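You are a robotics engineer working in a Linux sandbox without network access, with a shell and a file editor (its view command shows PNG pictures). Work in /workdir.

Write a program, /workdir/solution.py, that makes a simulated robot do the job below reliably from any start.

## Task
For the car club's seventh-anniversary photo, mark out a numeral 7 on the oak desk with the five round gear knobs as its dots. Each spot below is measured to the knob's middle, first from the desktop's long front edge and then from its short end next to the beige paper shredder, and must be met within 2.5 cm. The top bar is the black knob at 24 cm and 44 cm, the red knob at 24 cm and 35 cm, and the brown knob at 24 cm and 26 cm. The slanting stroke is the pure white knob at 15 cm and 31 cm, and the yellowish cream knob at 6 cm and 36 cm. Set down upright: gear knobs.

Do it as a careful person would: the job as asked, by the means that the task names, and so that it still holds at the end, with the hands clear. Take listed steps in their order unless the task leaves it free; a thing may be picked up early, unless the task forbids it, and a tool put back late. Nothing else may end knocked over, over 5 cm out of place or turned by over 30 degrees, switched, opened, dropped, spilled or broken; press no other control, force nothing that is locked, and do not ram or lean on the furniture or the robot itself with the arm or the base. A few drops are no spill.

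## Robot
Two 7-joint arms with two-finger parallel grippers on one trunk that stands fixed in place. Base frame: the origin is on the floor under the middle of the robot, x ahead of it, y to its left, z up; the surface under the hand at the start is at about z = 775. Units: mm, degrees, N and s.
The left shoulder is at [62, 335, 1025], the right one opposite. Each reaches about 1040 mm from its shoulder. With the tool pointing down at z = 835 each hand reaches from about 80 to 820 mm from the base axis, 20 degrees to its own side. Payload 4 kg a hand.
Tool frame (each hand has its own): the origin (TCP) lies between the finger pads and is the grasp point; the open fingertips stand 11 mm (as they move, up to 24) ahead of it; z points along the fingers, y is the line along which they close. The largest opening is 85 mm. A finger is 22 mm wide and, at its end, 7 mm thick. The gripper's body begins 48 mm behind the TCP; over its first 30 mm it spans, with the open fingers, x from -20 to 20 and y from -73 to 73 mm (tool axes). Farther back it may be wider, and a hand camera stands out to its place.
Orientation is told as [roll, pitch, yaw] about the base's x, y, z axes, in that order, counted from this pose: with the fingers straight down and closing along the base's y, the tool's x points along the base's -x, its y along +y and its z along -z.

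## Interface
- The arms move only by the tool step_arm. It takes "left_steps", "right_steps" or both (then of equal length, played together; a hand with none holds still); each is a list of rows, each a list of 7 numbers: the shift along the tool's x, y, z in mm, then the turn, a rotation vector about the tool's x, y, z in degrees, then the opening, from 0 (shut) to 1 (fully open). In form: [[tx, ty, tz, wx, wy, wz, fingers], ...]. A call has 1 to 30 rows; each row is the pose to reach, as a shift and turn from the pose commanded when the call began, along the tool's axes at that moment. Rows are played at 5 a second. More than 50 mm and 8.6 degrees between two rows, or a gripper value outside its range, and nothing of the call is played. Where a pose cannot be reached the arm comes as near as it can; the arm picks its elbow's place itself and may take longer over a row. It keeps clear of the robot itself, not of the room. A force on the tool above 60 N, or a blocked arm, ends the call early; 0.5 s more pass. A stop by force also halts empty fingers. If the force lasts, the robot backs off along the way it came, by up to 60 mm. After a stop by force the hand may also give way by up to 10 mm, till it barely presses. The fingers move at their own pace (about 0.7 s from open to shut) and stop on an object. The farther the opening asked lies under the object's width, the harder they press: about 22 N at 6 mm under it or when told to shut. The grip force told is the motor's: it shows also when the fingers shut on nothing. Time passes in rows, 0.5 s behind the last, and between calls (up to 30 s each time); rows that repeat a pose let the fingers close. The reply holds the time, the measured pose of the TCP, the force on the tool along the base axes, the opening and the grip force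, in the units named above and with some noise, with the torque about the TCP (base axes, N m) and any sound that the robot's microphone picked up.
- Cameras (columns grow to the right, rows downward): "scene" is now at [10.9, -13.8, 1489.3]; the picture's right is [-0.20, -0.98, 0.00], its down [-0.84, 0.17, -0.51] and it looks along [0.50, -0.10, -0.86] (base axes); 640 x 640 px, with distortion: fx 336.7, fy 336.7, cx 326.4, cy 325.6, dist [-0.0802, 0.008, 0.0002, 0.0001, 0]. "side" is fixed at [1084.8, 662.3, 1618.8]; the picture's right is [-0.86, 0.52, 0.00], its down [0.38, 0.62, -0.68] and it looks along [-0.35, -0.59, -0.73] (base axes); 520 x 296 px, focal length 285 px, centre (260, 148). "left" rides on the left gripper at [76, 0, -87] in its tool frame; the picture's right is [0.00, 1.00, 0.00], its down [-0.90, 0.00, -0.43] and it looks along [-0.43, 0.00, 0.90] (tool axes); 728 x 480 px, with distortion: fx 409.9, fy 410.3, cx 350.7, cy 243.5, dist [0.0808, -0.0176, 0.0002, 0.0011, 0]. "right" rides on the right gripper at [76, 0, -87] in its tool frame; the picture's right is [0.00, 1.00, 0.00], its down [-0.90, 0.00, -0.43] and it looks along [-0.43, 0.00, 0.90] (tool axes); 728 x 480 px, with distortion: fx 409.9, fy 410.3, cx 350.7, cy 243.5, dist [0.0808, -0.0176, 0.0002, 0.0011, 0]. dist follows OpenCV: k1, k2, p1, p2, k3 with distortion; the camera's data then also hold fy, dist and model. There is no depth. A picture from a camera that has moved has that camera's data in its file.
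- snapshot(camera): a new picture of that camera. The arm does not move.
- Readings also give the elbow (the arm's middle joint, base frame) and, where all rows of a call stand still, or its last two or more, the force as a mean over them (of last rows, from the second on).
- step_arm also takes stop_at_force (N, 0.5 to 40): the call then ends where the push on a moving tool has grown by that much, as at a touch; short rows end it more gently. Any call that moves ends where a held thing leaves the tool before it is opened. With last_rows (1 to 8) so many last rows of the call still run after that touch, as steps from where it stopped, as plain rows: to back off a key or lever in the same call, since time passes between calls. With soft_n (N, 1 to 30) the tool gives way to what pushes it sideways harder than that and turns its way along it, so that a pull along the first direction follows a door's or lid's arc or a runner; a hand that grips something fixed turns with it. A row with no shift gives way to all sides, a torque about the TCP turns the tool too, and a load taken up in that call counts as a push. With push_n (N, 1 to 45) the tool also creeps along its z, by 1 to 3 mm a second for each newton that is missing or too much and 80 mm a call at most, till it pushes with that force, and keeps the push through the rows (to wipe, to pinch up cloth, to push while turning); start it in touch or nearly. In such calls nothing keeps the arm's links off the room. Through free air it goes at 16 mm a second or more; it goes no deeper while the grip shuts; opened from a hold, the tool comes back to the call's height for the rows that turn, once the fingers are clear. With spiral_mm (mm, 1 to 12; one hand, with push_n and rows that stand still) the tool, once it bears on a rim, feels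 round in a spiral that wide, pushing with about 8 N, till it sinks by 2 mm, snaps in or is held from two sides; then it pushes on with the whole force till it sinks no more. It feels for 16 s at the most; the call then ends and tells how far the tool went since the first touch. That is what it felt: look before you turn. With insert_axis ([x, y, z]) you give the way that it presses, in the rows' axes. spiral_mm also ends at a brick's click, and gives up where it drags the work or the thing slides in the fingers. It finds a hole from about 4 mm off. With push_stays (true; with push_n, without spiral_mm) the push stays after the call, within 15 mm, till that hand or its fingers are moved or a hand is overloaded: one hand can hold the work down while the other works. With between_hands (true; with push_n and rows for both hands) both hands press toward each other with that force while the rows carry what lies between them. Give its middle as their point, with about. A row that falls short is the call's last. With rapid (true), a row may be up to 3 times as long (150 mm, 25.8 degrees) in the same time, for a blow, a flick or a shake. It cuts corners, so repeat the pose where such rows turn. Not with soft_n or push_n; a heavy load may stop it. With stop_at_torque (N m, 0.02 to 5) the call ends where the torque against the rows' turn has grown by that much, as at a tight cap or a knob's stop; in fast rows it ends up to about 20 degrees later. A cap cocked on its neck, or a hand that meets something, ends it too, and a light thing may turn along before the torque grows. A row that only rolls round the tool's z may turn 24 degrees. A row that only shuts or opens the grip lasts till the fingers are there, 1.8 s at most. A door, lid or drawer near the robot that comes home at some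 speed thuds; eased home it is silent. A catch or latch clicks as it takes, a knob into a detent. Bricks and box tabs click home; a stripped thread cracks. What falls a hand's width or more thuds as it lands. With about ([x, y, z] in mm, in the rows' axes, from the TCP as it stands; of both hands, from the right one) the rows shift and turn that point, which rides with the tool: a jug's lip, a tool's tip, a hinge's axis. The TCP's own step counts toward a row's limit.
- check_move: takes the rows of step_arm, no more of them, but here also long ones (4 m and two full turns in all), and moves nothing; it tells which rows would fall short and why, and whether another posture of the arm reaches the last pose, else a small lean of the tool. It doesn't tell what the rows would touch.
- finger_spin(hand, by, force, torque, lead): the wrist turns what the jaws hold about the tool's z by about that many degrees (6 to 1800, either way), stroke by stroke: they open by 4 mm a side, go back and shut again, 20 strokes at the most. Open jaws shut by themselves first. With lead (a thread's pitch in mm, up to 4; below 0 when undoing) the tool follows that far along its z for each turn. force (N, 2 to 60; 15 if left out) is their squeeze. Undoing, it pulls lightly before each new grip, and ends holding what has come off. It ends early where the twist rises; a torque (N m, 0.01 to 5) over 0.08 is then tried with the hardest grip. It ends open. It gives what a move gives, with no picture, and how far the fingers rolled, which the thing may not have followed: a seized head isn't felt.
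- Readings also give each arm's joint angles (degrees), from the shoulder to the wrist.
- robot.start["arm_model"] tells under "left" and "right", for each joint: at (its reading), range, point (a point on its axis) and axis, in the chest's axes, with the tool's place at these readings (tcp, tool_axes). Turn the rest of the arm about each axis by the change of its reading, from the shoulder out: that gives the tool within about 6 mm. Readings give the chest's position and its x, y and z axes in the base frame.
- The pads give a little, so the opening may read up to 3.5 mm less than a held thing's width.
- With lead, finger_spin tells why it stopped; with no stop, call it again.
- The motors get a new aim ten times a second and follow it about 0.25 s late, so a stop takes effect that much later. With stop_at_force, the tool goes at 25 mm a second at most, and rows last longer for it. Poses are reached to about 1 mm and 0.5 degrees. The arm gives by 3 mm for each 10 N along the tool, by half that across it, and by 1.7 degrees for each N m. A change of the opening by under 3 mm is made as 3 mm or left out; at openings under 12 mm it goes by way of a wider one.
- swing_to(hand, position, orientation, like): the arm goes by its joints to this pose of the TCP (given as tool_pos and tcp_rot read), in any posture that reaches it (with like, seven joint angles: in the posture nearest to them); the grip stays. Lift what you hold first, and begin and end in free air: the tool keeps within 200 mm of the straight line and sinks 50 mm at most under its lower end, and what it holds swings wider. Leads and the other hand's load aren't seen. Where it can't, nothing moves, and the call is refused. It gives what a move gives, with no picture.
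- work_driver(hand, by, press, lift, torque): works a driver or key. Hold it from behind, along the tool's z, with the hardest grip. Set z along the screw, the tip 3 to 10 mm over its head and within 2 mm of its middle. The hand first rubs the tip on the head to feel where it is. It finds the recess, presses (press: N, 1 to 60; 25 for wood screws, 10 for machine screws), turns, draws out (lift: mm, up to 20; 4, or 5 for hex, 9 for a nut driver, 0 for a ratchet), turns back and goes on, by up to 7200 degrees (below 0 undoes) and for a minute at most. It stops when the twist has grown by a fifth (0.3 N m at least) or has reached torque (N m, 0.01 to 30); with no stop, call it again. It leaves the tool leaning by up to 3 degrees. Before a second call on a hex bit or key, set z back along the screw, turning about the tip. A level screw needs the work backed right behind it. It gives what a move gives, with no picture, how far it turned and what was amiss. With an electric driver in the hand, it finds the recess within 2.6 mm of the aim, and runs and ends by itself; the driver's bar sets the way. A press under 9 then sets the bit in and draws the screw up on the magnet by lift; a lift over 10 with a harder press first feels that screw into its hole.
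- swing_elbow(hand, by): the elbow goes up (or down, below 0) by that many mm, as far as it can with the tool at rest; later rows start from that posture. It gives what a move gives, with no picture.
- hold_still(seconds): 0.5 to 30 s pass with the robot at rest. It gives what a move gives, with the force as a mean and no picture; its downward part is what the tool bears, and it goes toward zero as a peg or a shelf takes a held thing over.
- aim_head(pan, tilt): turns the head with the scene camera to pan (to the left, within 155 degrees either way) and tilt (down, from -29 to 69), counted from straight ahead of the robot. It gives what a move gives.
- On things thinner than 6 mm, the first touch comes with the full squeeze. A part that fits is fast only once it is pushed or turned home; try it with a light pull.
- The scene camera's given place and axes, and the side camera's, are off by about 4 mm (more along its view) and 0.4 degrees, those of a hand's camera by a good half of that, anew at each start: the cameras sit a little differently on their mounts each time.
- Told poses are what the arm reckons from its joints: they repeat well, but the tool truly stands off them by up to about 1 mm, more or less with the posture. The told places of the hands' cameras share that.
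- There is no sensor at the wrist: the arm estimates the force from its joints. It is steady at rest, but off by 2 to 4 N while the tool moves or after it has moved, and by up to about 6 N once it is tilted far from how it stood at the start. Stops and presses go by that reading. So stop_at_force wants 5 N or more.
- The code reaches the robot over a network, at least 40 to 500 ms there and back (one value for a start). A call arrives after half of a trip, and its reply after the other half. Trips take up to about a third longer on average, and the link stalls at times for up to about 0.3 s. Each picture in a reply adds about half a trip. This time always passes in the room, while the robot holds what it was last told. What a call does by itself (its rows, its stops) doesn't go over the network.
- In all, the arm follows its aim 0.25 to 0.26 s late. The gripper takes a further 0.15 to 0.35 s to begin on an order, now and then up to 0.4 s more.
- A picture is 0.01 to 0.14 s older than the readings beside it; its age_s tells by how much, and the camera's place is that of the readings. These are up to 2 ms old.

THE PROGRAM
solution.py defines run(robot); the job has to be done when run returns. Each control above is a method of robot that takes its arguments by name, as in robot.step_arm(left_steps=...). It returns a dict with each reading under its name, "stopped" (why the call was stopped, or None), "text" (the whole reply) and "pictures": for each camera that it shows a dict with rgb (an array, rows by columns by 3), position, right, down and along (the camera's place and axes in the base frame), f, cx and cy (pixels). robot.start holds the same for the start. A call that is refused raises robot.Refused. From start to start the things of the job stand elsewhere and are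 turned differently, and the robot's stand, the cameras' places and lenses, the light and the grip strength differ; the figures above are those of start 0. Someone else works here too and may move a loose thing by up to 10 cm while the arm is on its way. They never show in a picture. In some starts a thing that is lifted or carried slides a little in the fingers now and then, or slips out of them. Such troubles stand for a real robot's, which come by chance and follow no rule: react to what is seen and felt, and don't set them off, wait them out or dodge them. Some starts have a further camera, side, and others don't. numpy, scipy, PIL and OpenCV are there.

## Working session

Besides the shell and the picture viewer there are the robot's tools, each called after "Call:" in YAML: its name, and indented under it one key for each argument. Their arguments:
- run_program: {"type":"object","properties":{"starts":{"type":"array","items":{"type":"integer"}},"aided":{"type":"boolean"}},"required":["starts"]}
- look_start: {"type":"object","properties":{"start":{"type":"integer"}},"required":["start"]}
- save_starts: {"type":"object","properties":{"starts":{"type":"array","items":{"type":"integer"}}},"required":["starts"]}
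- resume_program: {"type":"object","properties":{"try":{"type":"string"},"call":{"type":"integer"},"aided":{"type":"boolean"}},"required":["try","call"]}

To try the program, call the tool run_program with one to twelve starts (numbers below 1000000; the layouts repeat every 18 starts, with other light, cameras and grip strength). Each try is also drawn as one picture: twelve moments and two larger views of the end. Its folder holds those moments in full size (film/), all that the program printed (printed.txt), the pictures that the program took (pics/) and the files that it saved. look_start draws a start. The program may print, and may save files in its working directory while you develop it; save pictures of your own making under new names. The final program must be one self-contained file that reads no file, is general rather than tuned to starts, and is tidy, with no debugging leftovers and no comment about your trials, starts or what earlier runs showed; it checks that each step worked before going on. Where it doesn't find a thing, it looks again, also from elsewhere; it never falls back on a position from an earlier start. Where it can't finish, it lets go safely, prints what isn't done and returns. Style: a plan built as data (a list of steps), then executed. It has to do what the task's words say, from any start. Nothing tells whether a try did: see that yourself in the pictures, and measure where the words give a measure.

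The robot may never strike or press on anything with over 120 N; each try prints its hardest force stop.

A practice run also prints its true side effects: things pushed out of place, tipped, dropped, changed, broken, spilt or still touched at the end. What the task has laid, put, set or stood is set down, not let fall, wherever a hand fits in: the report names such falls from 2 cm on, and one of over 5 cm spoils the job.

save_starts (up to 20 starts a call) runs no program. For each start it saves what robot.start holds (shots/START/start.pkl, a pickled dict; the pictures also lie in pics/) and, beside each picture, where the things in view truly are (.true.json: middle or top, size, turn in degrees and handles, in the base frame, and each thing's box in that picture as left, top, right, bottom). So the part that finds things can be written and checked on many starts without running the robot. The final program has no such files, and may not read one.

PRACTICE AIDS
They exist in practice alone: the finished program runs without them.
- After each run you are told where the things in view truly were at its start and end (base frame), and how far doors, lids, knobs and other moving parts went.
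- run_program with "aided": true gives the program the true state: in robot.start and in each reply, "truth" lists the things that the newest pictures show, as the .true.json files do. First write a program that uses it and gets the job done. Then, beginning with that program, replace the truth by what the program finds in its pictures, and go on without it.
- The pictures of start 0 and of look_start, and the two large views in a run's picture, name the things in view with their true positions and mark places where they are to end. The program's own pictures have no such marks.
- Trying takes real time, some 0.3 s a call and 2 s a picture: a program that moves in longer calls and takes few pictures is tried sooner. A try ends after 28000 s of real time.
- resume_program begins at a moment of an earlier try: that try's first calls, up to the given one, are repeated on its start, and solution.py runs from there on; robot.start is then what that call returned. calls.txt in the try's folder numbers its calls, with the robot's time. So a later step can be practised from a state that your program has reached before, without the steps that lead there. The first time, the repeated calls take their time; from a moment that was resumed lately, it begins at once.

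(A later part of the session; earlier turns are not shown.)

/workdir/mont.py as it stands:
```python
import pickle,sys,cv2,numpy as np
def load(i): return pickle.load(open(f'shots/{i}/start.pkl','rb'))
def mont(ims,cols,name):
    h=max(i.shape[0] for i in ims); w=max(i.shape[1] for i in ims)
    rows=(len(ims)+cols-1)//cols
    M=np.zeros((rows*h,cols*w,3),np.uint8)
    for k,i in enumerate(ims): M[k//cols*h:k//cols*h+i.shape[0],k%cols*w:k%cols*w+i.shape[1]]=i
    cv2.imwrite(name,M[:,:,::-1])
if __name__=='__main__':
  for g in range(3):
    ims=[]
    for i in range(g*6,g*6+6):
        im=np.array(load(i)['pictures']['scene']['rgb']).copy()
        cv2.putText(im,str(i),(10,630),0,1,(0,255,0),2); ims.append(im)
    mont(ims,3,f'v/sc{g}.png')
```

View /workdir/v/sc0.png

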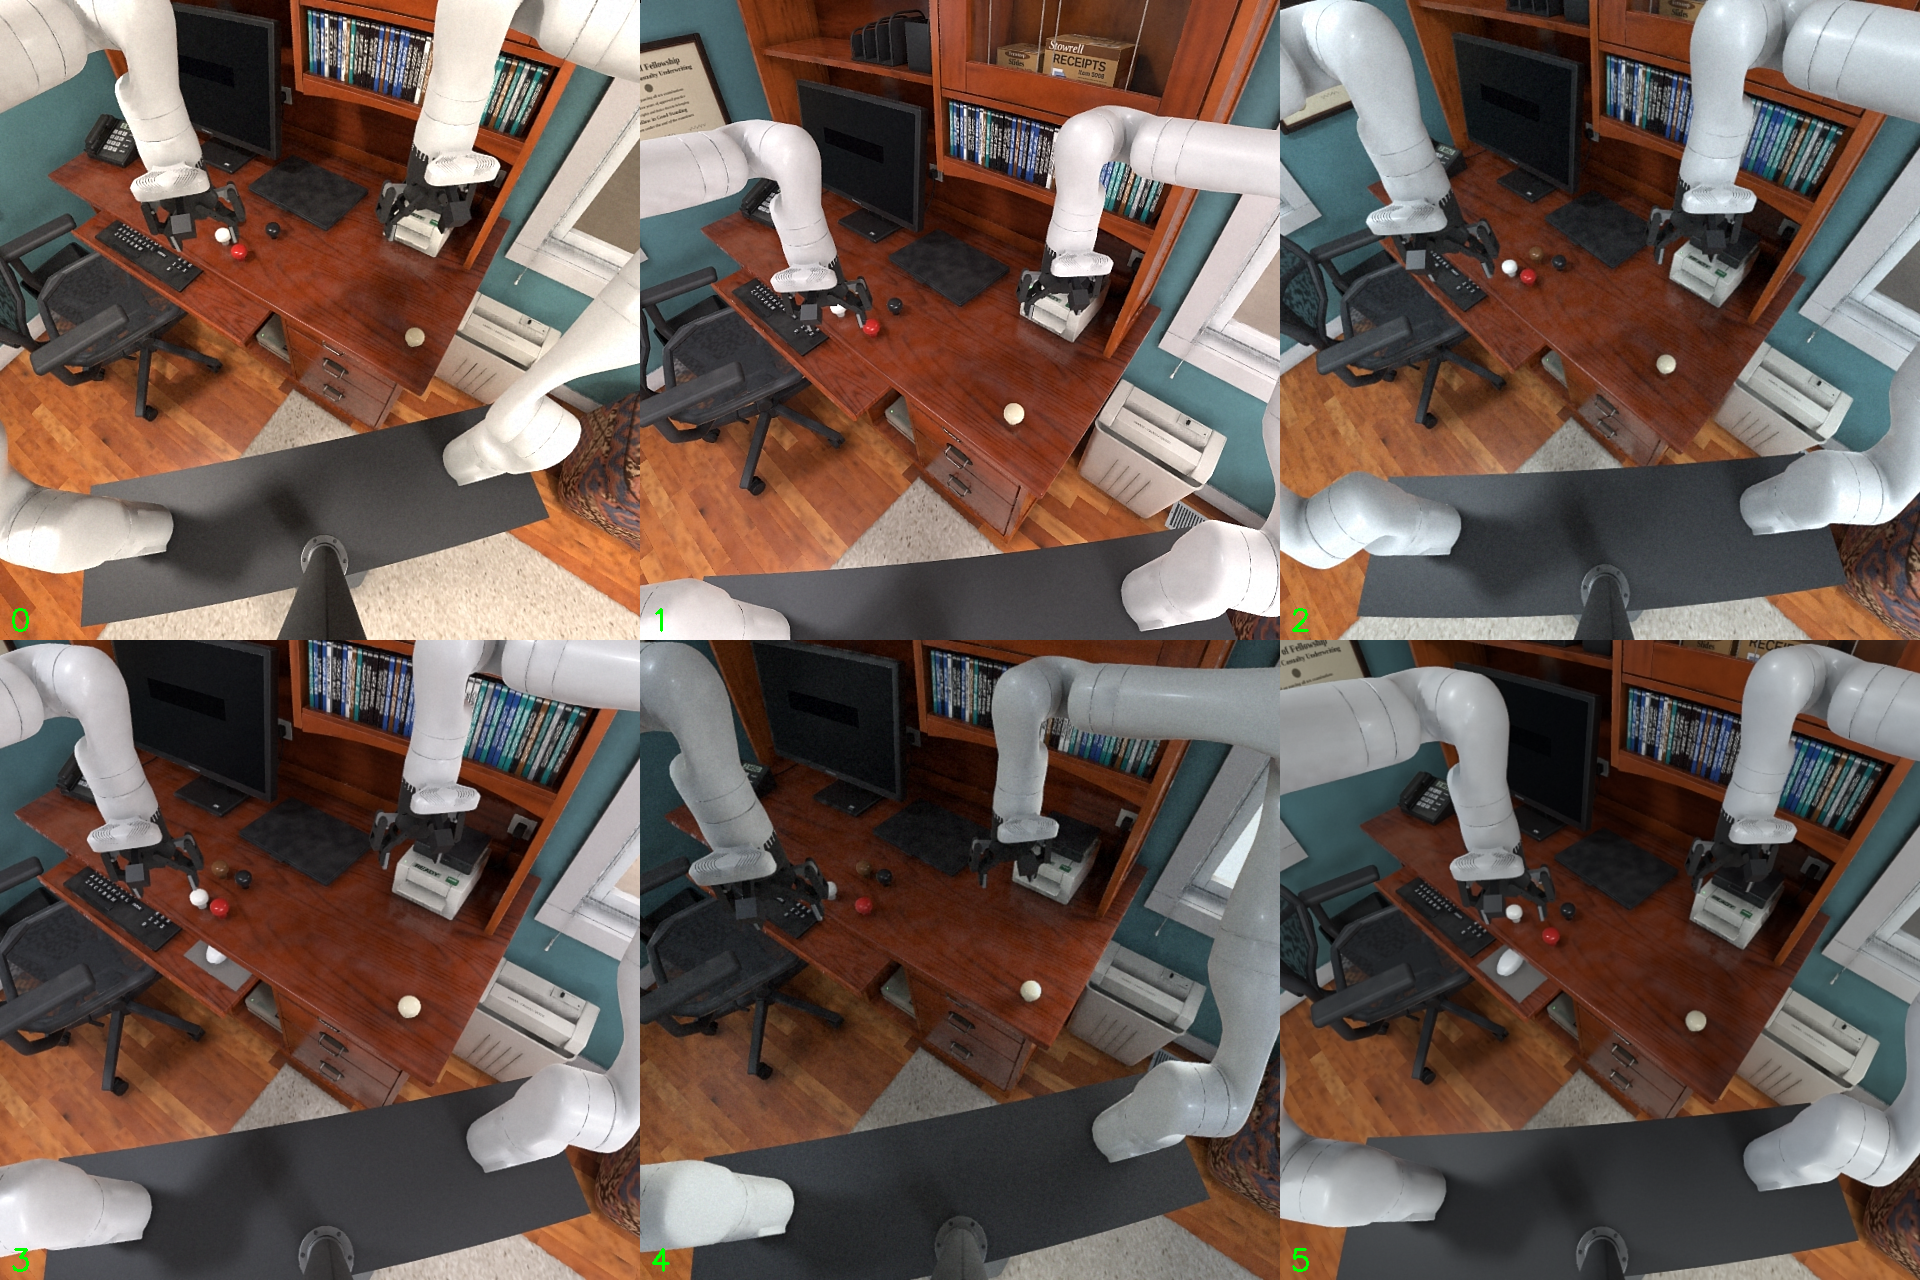

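View /workdir/v/sc1.png

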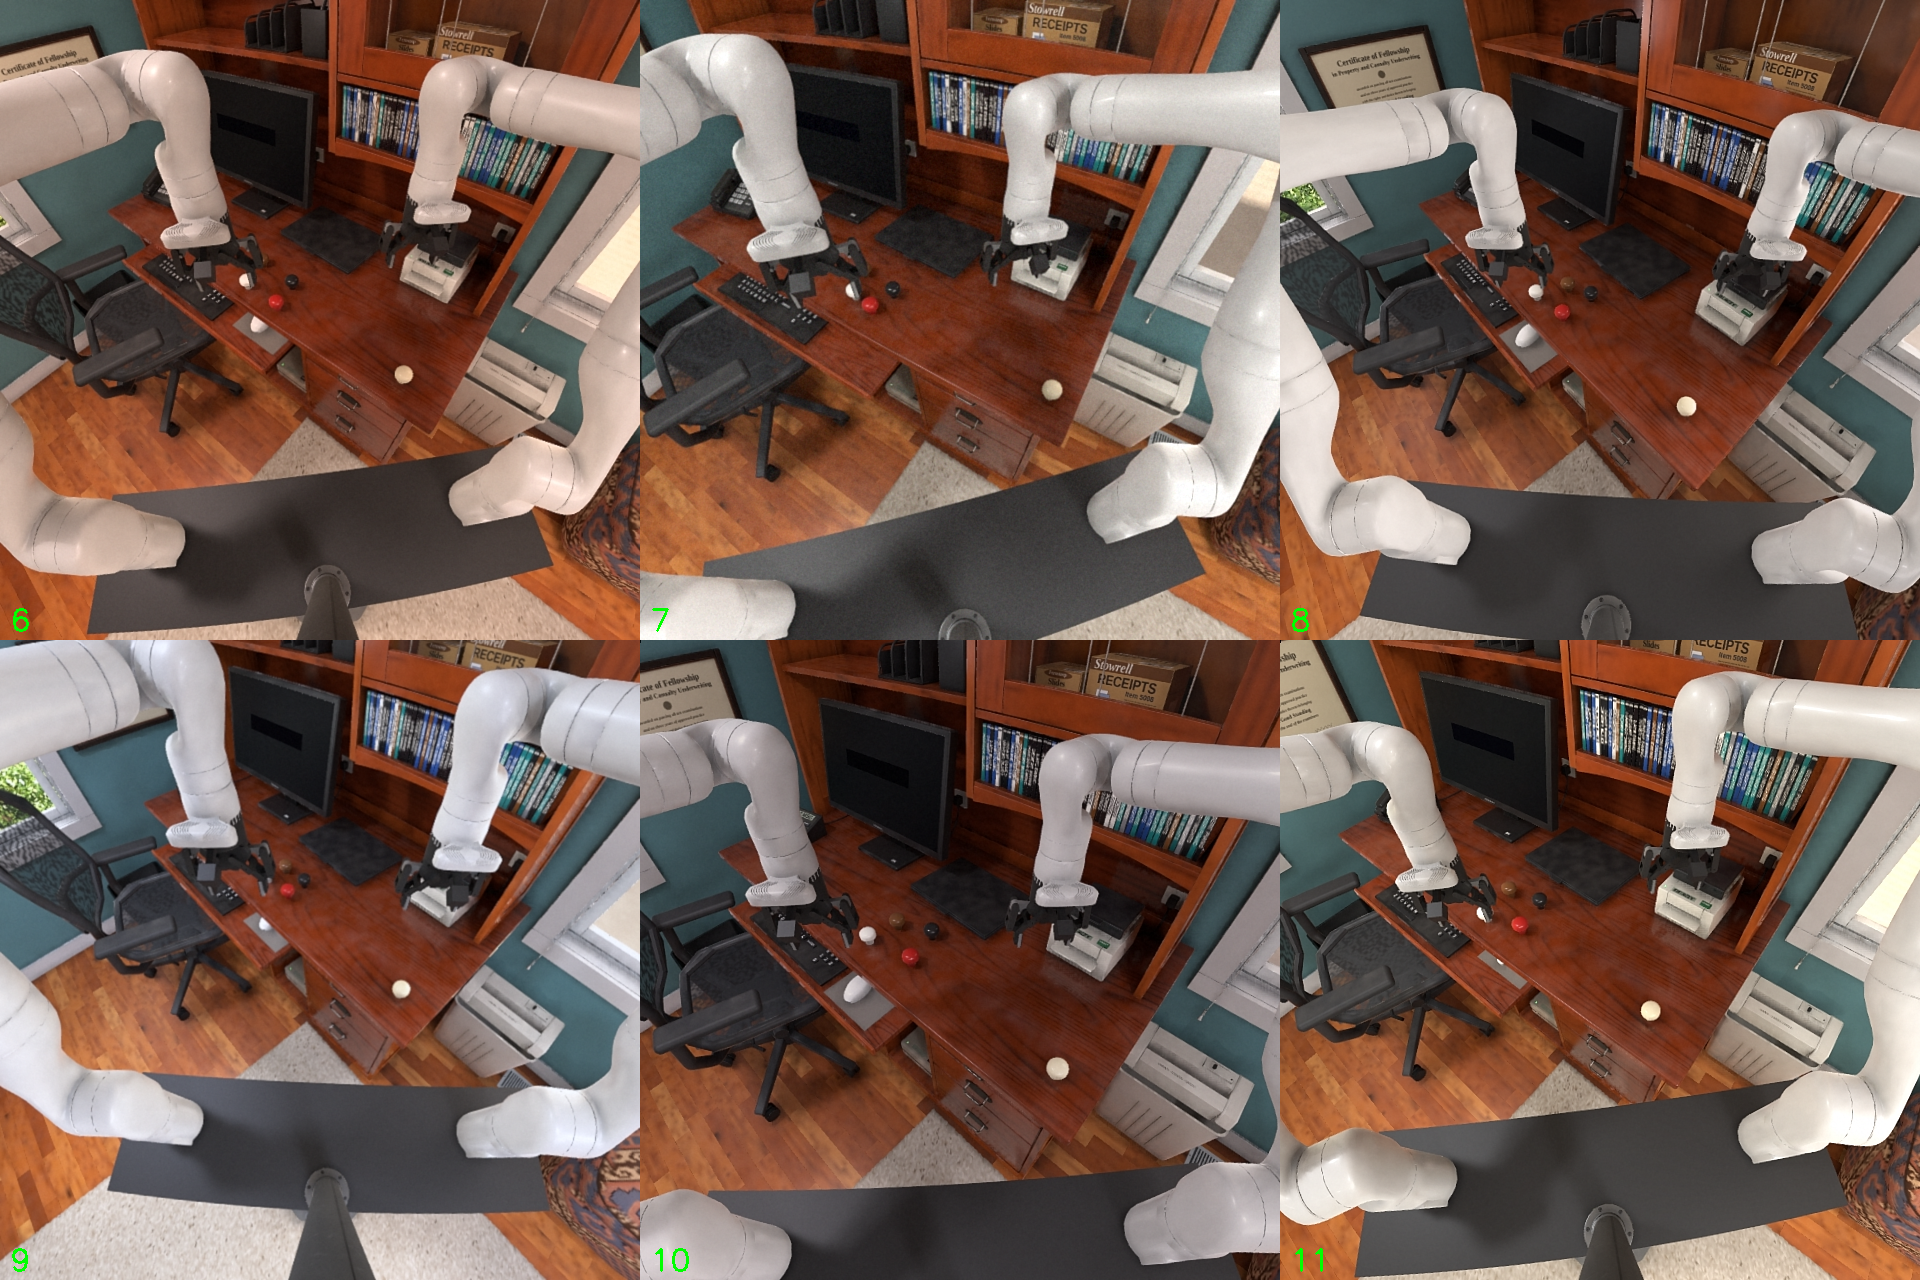

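View /workdir/v/sc2.png

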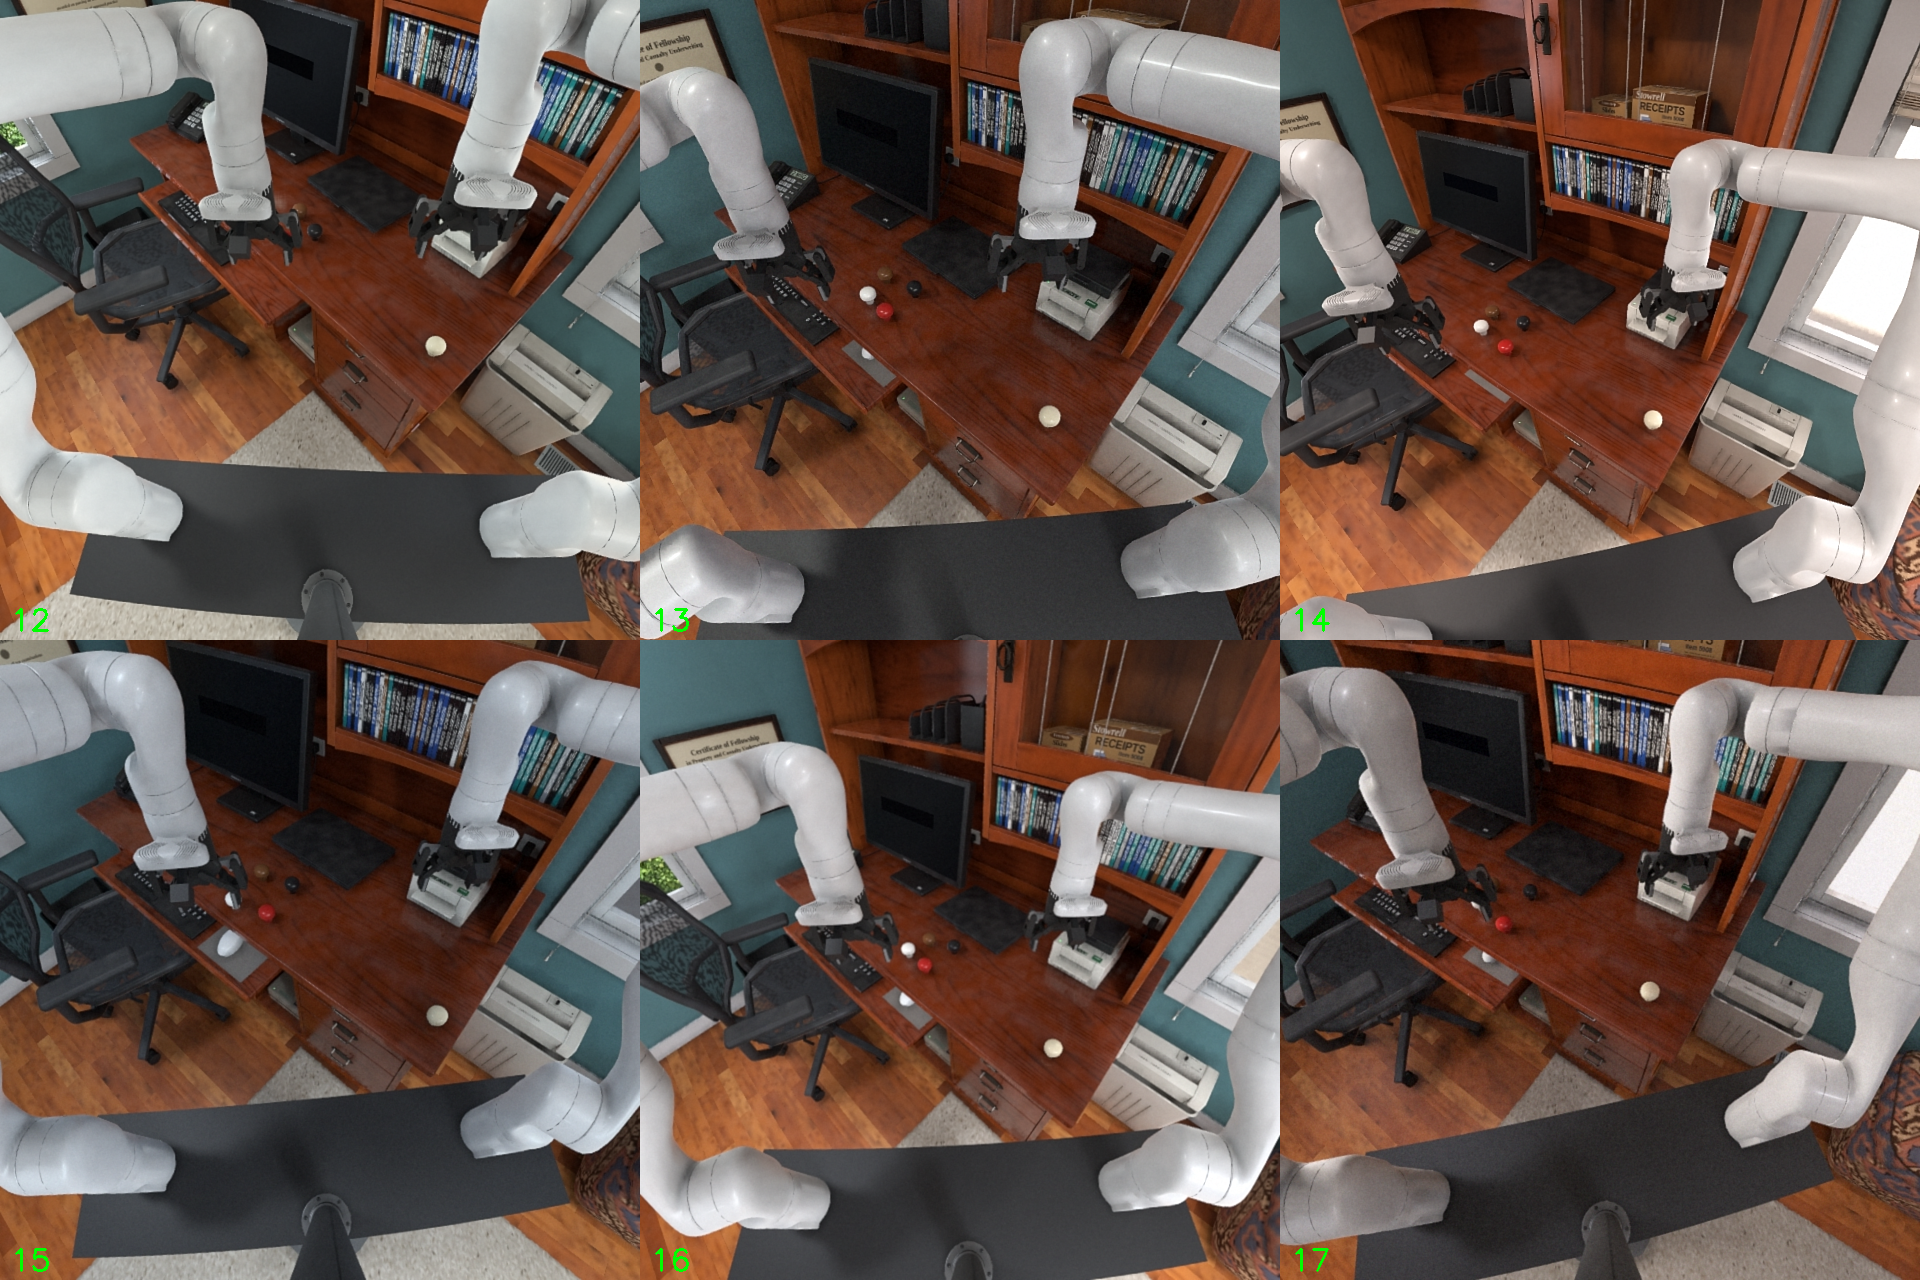

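```bash
cd /workdir; cat > tr.py <<'E'
import json,glob,pickle,numpy as np
def truth(i):
    T={}
    for f in glob.glob(f'shots/{i}/pics/*.true.json'):
        for t in json.load(open(f))['things']:
            T[(t['name'],tuple(t.get('centre',t.get('top',[0]))))]=t
    return list(T.values())
if __name__=='__main__':
  for i in range(18):
    s=pickle.load(open(f'shots/{i}/start.pkl','rb'))
    print(i,s['left_tool_pos'],s['left_tcp_rot'],s['right_tool_pos'],s['right_tcp_rot'],s['head pan, tilt'],s['chest position'],list(s['pictures']))
    for t in truth(i):
        if t['name']!='CD case': print('   ',t['name'],t.get('centre',t.get('top')),t.get('size'),t.get('yaw'),t.get('tilt'))
E
python3 tr.py
```

```text
0 [448.8, 97.8, 1095.3] [0.0, 0.0, 0.0] [387.5, -246.5, 1107.9] [0.0, 0.0, 0.0] [-11.7, 59.1] [0.2, 0.0, 1024.9] ['scene', 'right', 'left', 'side']
    gear knob [764.0, -14.0, 799.0] [44.0, 44.0, 48.0] -45.0 0
    oak desk [700.0, 7.0, 775.0] [960.0, 220.0] -135.0 None
    gear knob [696.0, 89.0, 799.0] [44.0, 44.0, 48.0] -166.0 0
    gear knob [845.0, 101.0, 799.0] [44.0, 44.0, 48.0] -39.0 0
    gear knob [771.0, 130.0, 799.0] [44.0, 44.0, 48.0] 11.0 0
    gear knob [341.0, -298.0, 799.0] [44.0, 44.0, 48.0] 59.0 0
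    label printer print key [625.0, -440.0, 877.0] None None None
1 [510.0, 187.9, 1026.4] [0.0, 0.0, 0.0] [498.8, -216.4, 1032.1] [0.0, -0.1, 0.0] [-5.7, 47.4] [-0.1, 0.0, 1024.7] ['scene', 'right', 'left', 'side']
    gear knob [783.0, 118.0, 799.0] [44.0, 44.0, 48.0] 118.0 0
    oak desk [735.0, 113.0, 775.0] [960.0, 220.0] -135.0 None
    gear knob [705.0, 178.0, 799.0] [44.0, 44.0, 48.0] -159.0 0
    gear knob [874.0, 246.0, 799.0] [44.0, 44.0, 48.0] 17.0 0
    gear knob [791.0, 275.0, 799.0] [44.0, 44.0, 48.0] -71.0 0
    gear knob [417.0, -148.0, 799.0] [44.0, 44.0, 48.0] -45.0 0
    label printer print key [660.0, -334.0, 877.0] None None None
2 [408.2, 210.4, 1104.2] [0.0, 0.0, 0.0] [428.5, -166.8, 1098.8] [0.0, 0.0, 0.0] [-3.2, 55.6] [0.2, -0.0, 1024.6] ['scene', 'right', 'left', 'side']
    gear knob [728.0, 92.0, 799.0] [44.0, 44.0, 48.0] -45.0 0
    oak desk [665.0, 113.0, 775.0] [960.0, 220.0] -135.0 None
    gear knob [676.0, 178.0, 799.0] [44.0, 44.0, 48.0] 150.0 0
    gear knob [768.0, 162.0, 799.0] [44.0, 44.0, 48.0] 97.0 0
    gear knob [717.0, 236.0, 799.0] [44.0, 44.0, 48.0] 107.0 0
    gear knob [376.0, -167.0, 799.0] [44.0, 44.0, 48.0] 36.0 0
    label printer print key [589.0, -334.0, 877.0] None None None
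3 [514.1, 177.6, 1033.5] [0.0, -0.1, 0.1] [487.6, -239.0, 1053.7] [0.1, 0.1, 0.1] [-9.9, 56.6] [-0.1, 0.1, 1024.7] ['scene', 'right', 'left', 'side']
    gear knob [755.0, 72.0, 799.0] [44.0, 44.0, 48.0] 174.0 0
    oak desk [665.0, 43.0, 775.0] [960.0, 220.0] -135.0 None
    gear knob [666.0, 135.0, 799.0] [44.0, 44.0, 48.0] 115.0 0
    gear knob [804.0, 131.0, 799.0] [44.0, 44.0, 48.0] -175.0 0
    gear knob [707.0, 184.0, 799.0] [44.0, 44.0, 48.0] -45.0 0
    gear knob [331.0, -237.0, 799.0] [44.0, 44.0, 48.0] -173.0 0
    label printer print key [589.0, -405.0, 877.0] None None None
4 [423.6, 178.9, 1081.3] [0.0, 0.0, 0.1] [506.5, -197.5, 1017.7] [0.0, 0.0, 0.0] [-11.1, 55.9] [0.1, 0.0, 1024.6] ['scene', 'right', 'left', 'side']
    gear knob [795.0, 53.0, 799.0] [44.0, 44.0, 48.0] 149.0 0
    oak desk [735.0, 43.0, 775.0] [960.0, 220.0] -135.0 None
    gear knob [696.0, 113.0, 799.0] [44.0, 44.0, 48.0] -99.0 0
    gear knob [843.0, 108.0, 799.0] [44.0, 44.0, 48.0] -74.0 0
    gear knob [775.0, 205.0, 799.0] [44.0, 44.0, 48.0] -154.0 0
    gear knob [372.0, -237.0, 799.0] [44.0, 44.0, 48.0] 75.0 0
    label printer print key [660.0, -405.0, 877.0] None None None
    label printer lid [768.0, -442.0, 893.0] None None None
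    label printer [737.0, -412.0, 825.0] [170.0, 225.0, 100.0] -135.0 0
5 [446.1, 111.5, 1061.1] [0.0, 0.0, 0.0] [479.3, -255.8, 1074.5] [0.1, -0.1, 0.2] [-4.6, 54.3] [-0.1, -0.0, 1025.0] ['scene', 'right', 'left', 'side']
    gear knob [704.0, 38.0, 799.0] [44.0, 44.0, 48.0] 166.0 0
    oak desk [665.0, 43.0, 775.0] [960.0, 220.0] -135.0 None
    gear knob [615.0, 82.0, 799.0] [44.0, 44.0, 48.0] -76.0 0
    gear knob [791.0, 105.0, 799.0] [44.0, 44.0, 48.0] -96.0 0
    gear knob [707.0, 184.0, 799.0] [44.0, 44.0, 48.0] -45.0 0
    gear knob [347.0, -236.0, 799.0] [44.0, 44.0, 48.0] 118.0 0
    label printer print key [589.0, -405.0, 877.0] None None None
6 [442.3, 125.9, 1091.0] [0.0, 0.0, 0.1] [484.8, -245.2, 1066.2] [0.0, 0.0, 0.0] [-6.9, 53.4] [0.0, 0.1, 1024.8] ['scene', 'right', 'left', 'side']
    gear knob [718.0, 15.0, 799.0] [44.0, 44.0, 48.0] -33.0 0
    oak desk [700.0, 7.0, 775.0] [960.0, 220.0] -135.0 None
    gear knob [637.0, 66.0, 799.0] [44.0, 44.0, 48.0] 143.0 0
    gear knob [834.0, 108.0, 799.0] [44.0, 44.0, 48.0] 115.0 0
    gear knob [739.0, 157.0, 799.0] [44.0, 44.0, 48.0] 77.0 0
    gear knob [355.0, -245.0, 799.0] [44.0, 44.0, 48.0] 9.0 0
    label printer print key [625.0, -440.0, 877.0] None None None
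7 [448.3, 103.7, 1096.2] [0.1, 0.0, 0.1] [486.8, -241.8, 1020.7] [0.0, 0.0, 0.0] [-13.9, 52.1] [-0.1, 0.1, 1024.8] ['scene', 'right', 'left', 'side']
    gear knob [728.0, 11.0, 799.0] [44.0, 44.0, 48.0] -64.0 0
    oak desk [700.0, 7.0, 775.0] [960.0, 220.0] -135.0 None
    gear knob [684.0, 77.0, 799.0] [44.0, 44.0, 48.0] -161.0 0
    gear knob [834.0, 85.0, 799.0] [44.0, 44.0, 48.0] -45.0 0
    gear knob [749.0, 118.0, 799.0] [44.0, 44.0, 48.0] -105.0 0
    gear knob [326.0, -299.0, 799.0] [44.0, 44.0, 48.0] 143.0 0
    label printer print key [625.0, -440.0, 877.0] None None None
    label printer lid [733.0, -478.0, 893.0] None None None
    label printer [702.0, -447.0, 825.0] [170.0, 225.0, 100.0] -135.0 0
8 [501.8, 208.0, 1041.3] [0.0, 0.0, 0.0] [525.1, -261.0, 1022.3] [-0.1, -0.1, 0.0] [2.5, 50.6] [-0.0, 0.1, 1024.8] ['scene', 'right', 'left', 'side']
    gear knob [711.0, 87.0, 799.0] [44.0, 44.0, 48.0] 25.0 0
    oak desk [665.0, 113.0, 775.0] [960.0, 220.0] -135.0 None
    gear knob [629.0, 163.0, 799.0] [44.0, 44.0, 48.0] -45.0 0
    gear knob [747.0, 162.0, 799.0] [44.0, 44.0, 48.0] -53.0 0
    gear knob [707.0, 255.0, 799.0] [44.0, 44.0, 48.0] -45.0 0
    gear knob [354.0, -165.0, 799.0] [44.0, 44.0, 48.0] -161.0 0
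    label printer print key [589.0, -334.0, 877.0] None None None
    label printer lid [697.0, -372.0, 893.0] None None None
9 [421.7, 182.8, 1104.2] [0.0, 0.0, 0.1] [425.6, -173.1, 1075.6] [0.0, 0.0, 0.1] [2.2, 57.6] [0.0, 0.0, 1024.8] ['scene', 'right', 'left', 'side']
    gear knob [784.0, 108.0, 799.0] [44.0, 44.0, 48.0] -145.0 0
    oak desk [735.0, 113.0, 775.0] [960.0, 220.0] -135.0 None
    gear knob [732.0, 157.0, 799.0] [44.0, 44.0, 48.0] -6.0 0
    gear knob [853.0, 178.0, 799.0] [44.0, 44.0, 48.0] 164.0 0
    gear knob [807.0, 234.0, 799.0] [44.0, 44.0, 48.0] 28.0 0
    gear knob [389.0, -172.0, 799.0] [44.0, 44.0, 48.0] 13.0 0
    label printer print key [660.0, -334.0, 877.0] None None None
10 [496.4, 221.5, 1045.1] [0.1, 0.0, 0.1] [513.3, -178.9, 1012.0] [0.0, -0.1, 0.0] [-3.4, 48.3] [-0.0, -0.1, 1024.8] ['scene', 'right', 'left', 'side']
    gear knob [771.0, 45.0, 799.0] [44.0, 44.0, 48.0] -115.0 0
    oak desk [700.0, 78.0, 775.0] [960.0, 220.0] -135.0 None
    gear knob [677.0, 98.0, 799.0] [44.0, 44.0, 48.0] -138.0 0
    gear knob [818.0, 142.0, 799.0] [44.0, 44.0, 48.0] -28.0 0
    gear knob [764.0, 218.0, 799.0] [44.0, 44.0, 48.0] -99.0 0
    gear knob [350.0, -211.0, 799.0] [44.0, 44.0, 48.0] -136.0 0
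    label printer print key [624.0, -370.0, 877.0] None None None
    label printer lid [733.0, -407.0, 893.0] None None None
    label printer [702.0, -377.0, 825.0] [170.0, 225.0, 100.0] -135.0 0
11 [497.3, 219.3, 1006.1] [0.0, 0.0, 0.0] [503.2, -204.6, 1034.9] [0.0, 0.0, 0.1] [-6.9, 55.3] [0.1, 0.0, 1024.8] ['scene', 'right', 'left', 'side']
    gear knob [737.0, 100.0, 799.0] [44.0, 44.0, 48.0] 84.0 0
    oak desk [665.0, 113.0, 775.0] [960.0, 220.0] -135.0 None
    gear knob [648.0, 154.0, 799.0] [44.0, 44.0, 48.0] 93.0 0
    gear knob [799.0, 191.0, 799.0] [44.0, 44.0, 48.0] -45.0 0
    gear knob [707.0, 255.0, 799.0] [44.0, 44.0, 48.0] -45.0 0
    gear knob [347.0, -148.0, 799.0] [44.0, 44.0, 48.0] -45.0 0
    label printer print key [589.0, -334.0, 877.0] None None None
    label printer lid [697.0, -372.0, 893.0] None None None
12 [439.1, 136.1, 1054.8] [0.0, 0.1, 0.0] [426.1, -173.2, 1097.5] [0.1, -0.1, 0.0] [2.9, 56.4] [0.1, 0.2, 1024.8] ['scene', 'right', 'left', 'side']
    gear knob [793.0, 72.0, 799.0] [44.0, 44.0, 48.0] 87.0 0
    oak desk [771.0, 78.0, 775.0] [960.0, 220.0] -135.0 None
    gear knob [758.0, 154.0, 799.0] [44.0, 44.0, 48.0] 176.0 0
    gear knob [882.0, 123.0, 799.0] [44.0, 44.0, 48.0] 169.0 0
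    gear knob [813.0, 220.0, 799.0] [44.0, 44.0, 48.0] -45.0 0
    gear knob [426.0, -225.0, 799.0] [44.0, 44.0, 48.0] 113.0 0
13 [474.4, 264.4, 1062.7] [0.0, 0.0, 0.0] [440.4, -134.0, 1098.3] [0.0, 0.0, 0.0] [-3.3, 50.0] [0.1, -0.0, 1024.9] ['scene', 'right', 'left', 'side']
    gear knob [747.0, 101.0, 799.0] [44.0, 44.0, 48.0] 75.0 0
    oak desk [665.0, 113.0, 775.0] [960.0, 220.0] -135.0 None
    gear knob [665.0, 175.0, 799.0] [44.0, 44.0, 48.0] 57.0 0
    gear knob [810.0, 187.0, 799.0] [44.0, 44.0, 48.0] 31.0 0
    gear knob [730.0, 227.0, 799.0] [44.0, 44.0, 48.0] 83.0 0
    gear knob [343.0, -194.0, 799.0] [44.0, 44.0, 48.0] -125.0 0
    label printer print key [589.0, -334.0, 877.0] None None None
14 [479.5, 256.0, 1079.5] [0.0, -0.1, 0.0] [482.5, -250.3, 1041.9] [0.1, 0.0, 0.0] [-10.7, 43.6] [-0.1, -0.1, 1024.8] ['scene', 'right', 'left', 'side']
    gear knob [799.0, 92.0, 799.0] [44.0, 44.0, 48.0] -45.0 0
    oak desk [735.0, 113.0, 775.0] [960.0, 220.0] -135.0 None
    gear knob [704.0, 145.0, 799.0] [44.0, 44.0, 48.0] -124.0 0
    gear knob [870.0, 191.0, 799.0] [44.0, 44.0, 48.0] -45.0 0
    gear knob [805.0, 222.0, 799.0] [44.0, 44.0, 48.0] 172.0 0
    gear knob [397.0, -208.0, 799.0] [44.0, 44.0, 48.0] -18.0 0
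    label printer print key [660.0, -334.0, 877.0] None None None
    label printer lid [768.0, -372.0, 893.0] None None None
15 [432.9, 155.9, 1061.3] [0.0, 0.0, 0.2] [466.8, -278.6, 1033.2] [0.1, -0.1, -0.1] [-5.2, 57.3] [0.1, 0.1, 1024.9] ['scene', 'right', 'left', 'side']
    gear knob [728.0, 22.0, 799.0] [44.0, 44.0, 48.0] -45.0 0
    oak desk [665.0, 43.0, 775.0] [960.0, 220.0] -135.0 None
    gear knob [629.0, 92.0, 799.0] [44.0, 44.0, 48.0] -45.0 0
    gear knob [790.0, 107.0, 799.0] [44.0, 44.0, 48.0] 96.0 0
    gear knob [687.0, 183.0, 799.0] [44.0, 44.0, 48.0] 152.0 0
    gear knob [297.0, -277.0, 799.0] [44.0, 44.0, 48.0] 95.0 0
    label printer print key [589.0, -405.0, 877.0] None None None
    label printer lid [697.0, -442.0, 893.0] None None None
16 [425.4, 174.3, 1095.1] [0.0, 0.0, 0.0] [496.2, -222.0, 1034.9] [0.0, 0.0, 0.0] [-2.6, 48.2] [-0.0, 0.1, 1024.8] ['scene', 'right', 'left', 'side']
    gear knob [739.0, 7.0, 799.0] [44.0, 44.0, 48.0] 110.0 0
    oak desk [665.0, 43.0, 775.0] [960.0, 220.0] -135.0 None
    gear knob [660.0, 99.0, 799.0] [44.0, 44.0, 48.0] -157.0 0
    gear knob [778.0, 89.0, 799.0] [44.0, 44.0, 48.0] -154.0 0
    gear knob [733.0, 157.0, 799.0] [44.0, 44.0, 48.0] 97.0 0
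    gear knob [359.0, -235.0, 799.0] [44.0, 44.0, 48.0] 144.0 0
    label printer print key [589.0, -405.0, 877.0] None None None
    label printer lid [697.0, -442.0, 893.0] None None None
17 [435.5, 146.9, 1083.0] [0.0, 0.0, 0.0] [481.6, -252.0, 1030.4] [0.0, -0.1, 0.0] [-12.2, 55.9] [0.0, 0.1, 1024.7] ['scene', 'right', 'left', 'side']
    gear knob [777.0, 46.0, 799.0] [44.0, 44.0, 48.0] 87.0 0
    oak desk [700.0, 78.0, 775.0] [960.0, 220.0] -135.0 None
    gear knob [665.0, 128.0, 799.0] [44.0, 44.0, 48.0] -45.0 0
    gear knob [834.0, 156.0, 799.0] [44.0, 44.0, 48.0] -45.0 0
    gear knob [767.0, 195.0, 799.0] [44.0, 44.0, 48.0] -41.0 0
    gear knob [378.0, -201.0, 799.0] [44.0, 44.0, 48.0] 95.0 0
    label printer print key [625.0, -370.0, 877.0] None None None
```

```bash
cd /workdir; python3 -c "
from mont import *
ims=[]
for i in (1,4,12):
    s=load(i)
    for c in ('left','right'): ims.append(np.array(s['pictures'][c]['rgb']))
mont(ims,2,'v/h.png')
import json
ims=[]
for i in (0,1,2,3,4,5):
  s=load(i)
  for c in ('side','left','right'):
    for t in json.load(open(f'shots/{i}/pics/000_{c}.true.json'))['things']:
        if t['name']=='gear knob' and 'box' in t:
            l,tp,r,b=t['box']; cx,cy=(l+r)/2,(tp+b)/2; R=max(r-l,b-tp)
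            ims.append(cv2.resize(cv2.getRectSubPix(np.array(s['pictures'][c]['rgb']),(2*R,2*R),(cx,cy)),(128,128),interpolation=cv2.INTER_CUBIC))
mont(ims,12,'v/k.png')
for i in range(18):
    s=load(i)
    print(i,[(k,v['rgb'].shape,v['f'],v.get('dist',[0])[0]) for k,v in s['pictures'].items() if k in('scene','left')],s['pictures']['scene']['position'],s['left_joint angles'],s['right_joint angles'])
"
```

```text
0 [('scene', (640, 640, 3), 336.7, np.float64(-0.0802)), ('left', (480, 728, 3), 409.9, np.float64(0.0808))] [  10.9  -13.8 1489.3] [16.5, 20.8, -21.7, 73.3, 7.6, 87.2, 142.7] [125.9, -29.6, 76.6, 93.2, 28.8, 93.7, 130.8]
1 [('scene', (640, 640, 3), 369.8, np.float64(-0.0802)), ('left', (480, 728, 3), 409.9, np.float64(0.0808))] [  23.8   -8.  1504.6] [-7.5, 28.7, -40.7, 79.5, 18.7, 78.6, 146.6] [-22.1, 32.7, -62.0, 82.3, 28.8, 82.0, 140.0]
2 [('scene', (640, 640, 3), 328.7, np.float64(-0.0802)), ('left', (480, 728, 3), 409.9, np.float64(0.0808))] [  16.1   -4.  1493.6] [-34.7, 21.9, -77.0, 86.0, 21.3, 88.9, 138.3] [-9.8, 17.5, -46.7, 81.6, 12.7, 86.3, 143.7]
3 [('scene', (640, 640, 3), 382.4, np.float64(-0.0802)), ('left', (480, 728, 3), 409.9, np.float64(0.0808))] [  14.   -12.2 1492.3] [-5.8, 29.3, -40.6, 77.1, 18.9, 80.2, 145.7] [-27.0, 30.4, -64.4, 82.0, 27.2, 84.5, 143.3]
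4 [('scene', (640, 640, 3), 364.5, np.float64(-0.0802)), ('left', (480, 728, 3), 409.9, np.float64(0.0808))] [  14.6  -13.8 1493.3] [1.7, 13.2, -26.7, 86.4, 6.0, 81.8, 151.4] [-17.9, 34.3, -59.4, 81.7, 29.4, 80.5, 138.1]
5 [('scene', (640, 640, 3), 351.1, np.float64(-0.0802)), ('left', (480, 728, 3), 409.9, np.float64(0.0808))] [  17.3   -6.  1495.4] [7.6, 21.7, -32.4, 80.3, 11.5, 81.2, 140.1] [-32.1, 30.1, -70.3, 81.1, 28.2, 87.9, 143.7]
6 [('scene', (640, 640, 3), 311.1, np.float64(-0.0802)), ('left', (480, 728, 3), 409.9, np.float64(0.0808))] [  17.9   -8.9 1496.4] [6.2, 19.5, -31.9, 77.6, 10.2, 85.7, 142.6] [-28.7, 29.9, -66.4, 81.0, 27.2, 86.4, 143.7]
7 [('scene', (640, 640, 3), 344.0, np.float64(-0.0802)), ('left', (480, 728, 3), 409.9, np.float64(0.0808))] [  17.6  -18.2 1498.2] [13.1, 21.0, -26.2, 73.6, 9.1, 87.5, 141.8] [-20.4, 25.8, -48.2, 87.2, 19.6, 75.7, 150.1]
8 [('scene', (640, 640, 3), 323.9, np.float64(-0.0802)), ('left', (480, 728, 3), 409.9, np.float64(0.0808))] [  21.1    3.4 1500.1] [-16.6, 29.7, -53.1, 79.9, 23.6, 81.9, 144.0] [-23.9, 33.1, -55.6, 80.2, 27.4, 80.7, 148.3]
9 [('scene', (640, 640, 3), 302.9, np.float64(-0.0802)), ('left', (480, 728, 3), 409.9, np.float64(0.0808))] [  13.9    2.7 1491.1] [-4.9, 13.4, -34.8, 83.0, 7.6, 85.9, 150.2] [-7.2, 16.0, -40.4, 86.3, 10.4, 81.5, 146.5]
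10 [('scene', (640, 640, 3), 369.4, np.float64(-0.0802)), ('left', (480, 728, 3), 409.9, np.float64(0.0808))] [  23.2   -4.7 1503.3] [-19.0, 28.4, -53.4, 81.1, 22.8, 81.8, 145.7] [-9.2, 31.6, -46.3, 80.1, 22.9, 77.7, 142.4]
11 [('scene', (640, 640, 3), 335.2, np.float64(-0.0802)), ('left', (480, 728, 3), 409.9, np.float64(0.0808))] [  16.    -8.7 1494.1] [-20.5, 31.8, -56.5, 86.0, 26.8, 76.6, 141.7] [-16.3, 30.5, -53.4, 80.4, 24.4, 81.2, 143.1]
12 [('scene', (640, 640, 3), 353.3, np.float64(-0.0802)), ('left', (480, 728, 3), 409.9, np.float64(0.0808))] [  15.3    3.5 1492.7] [-0.4, 20.7, -39.2, 84.5, 13.1, 79.6, 140.5] [-15.2, 18.4, -53.4, 82.6, 14.7, 86.2, 142.2]
13 [('scene', (640, 640, 3), 360.6, np.float64(-0.0802)), ('left', (480, 728, 3), 409.9, np.float64(0.0808))] [  21.7   -4.5 1501. ] [-36.8, 39.6, -86.8, 83.8, 39.5, 92.7, 133.2] [4.7, 18.6, -32.4, 77.5, 9.9, 86.7, 143.6]
14 [('scene', (640, 640, 3), 325.0, np.float64(-0.0802)), ('left', (480, 728, 3), 409.9, np.float64(0.0808))] [  25.9  -15.4 1510. ] [-24.3, 23.0, -51.8, 80.5, 18.0, 84.9, 153.2] [-30.5, 31.0, -67.2, 85.2, 28.5, 82.6, 142.6]
15 [('scene', (640, 640, 3), 345.3, np.float64(-0.0802)), ('left', (480, 728, 3), 409.9, np.float64(0.0808))] [  14.    -6.3 1491.5] [-1.4, 17.7, -36.0, 86.2, 10.5, 79.5, 144.6] [-40.4, 37.9, -83.5, 90.0, 37.8, 85.9, 135.4]
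16 [('scene', (640, 640, 3), 301.8, np.float64(-0.0802)), ('left', (480, 728, 3), 409.9, np.float64(0.0808))] [  23.4   -3.6 1503.5] [-22.0, 23.2, -67.3, 82.9, 21.3, 87.9, 135.6] [-22.5, 31.4, -60.6, 82.5, 27.3, 81.7, 141.7]
17 [('scene', (640, 640, 3), 338.5, np.float64(-0.0802)), ('left', (480, 728, 3), 409.9, np.float64(0.0808))] [  14.8  -15.4 1492.4] [-1.4, 18.5, -38.5, 81.7, 11.5, 83.8, 143.1] [-31.1, 31.9, -68.0, 87.0, 29.8, 81.1, 141.5]
```

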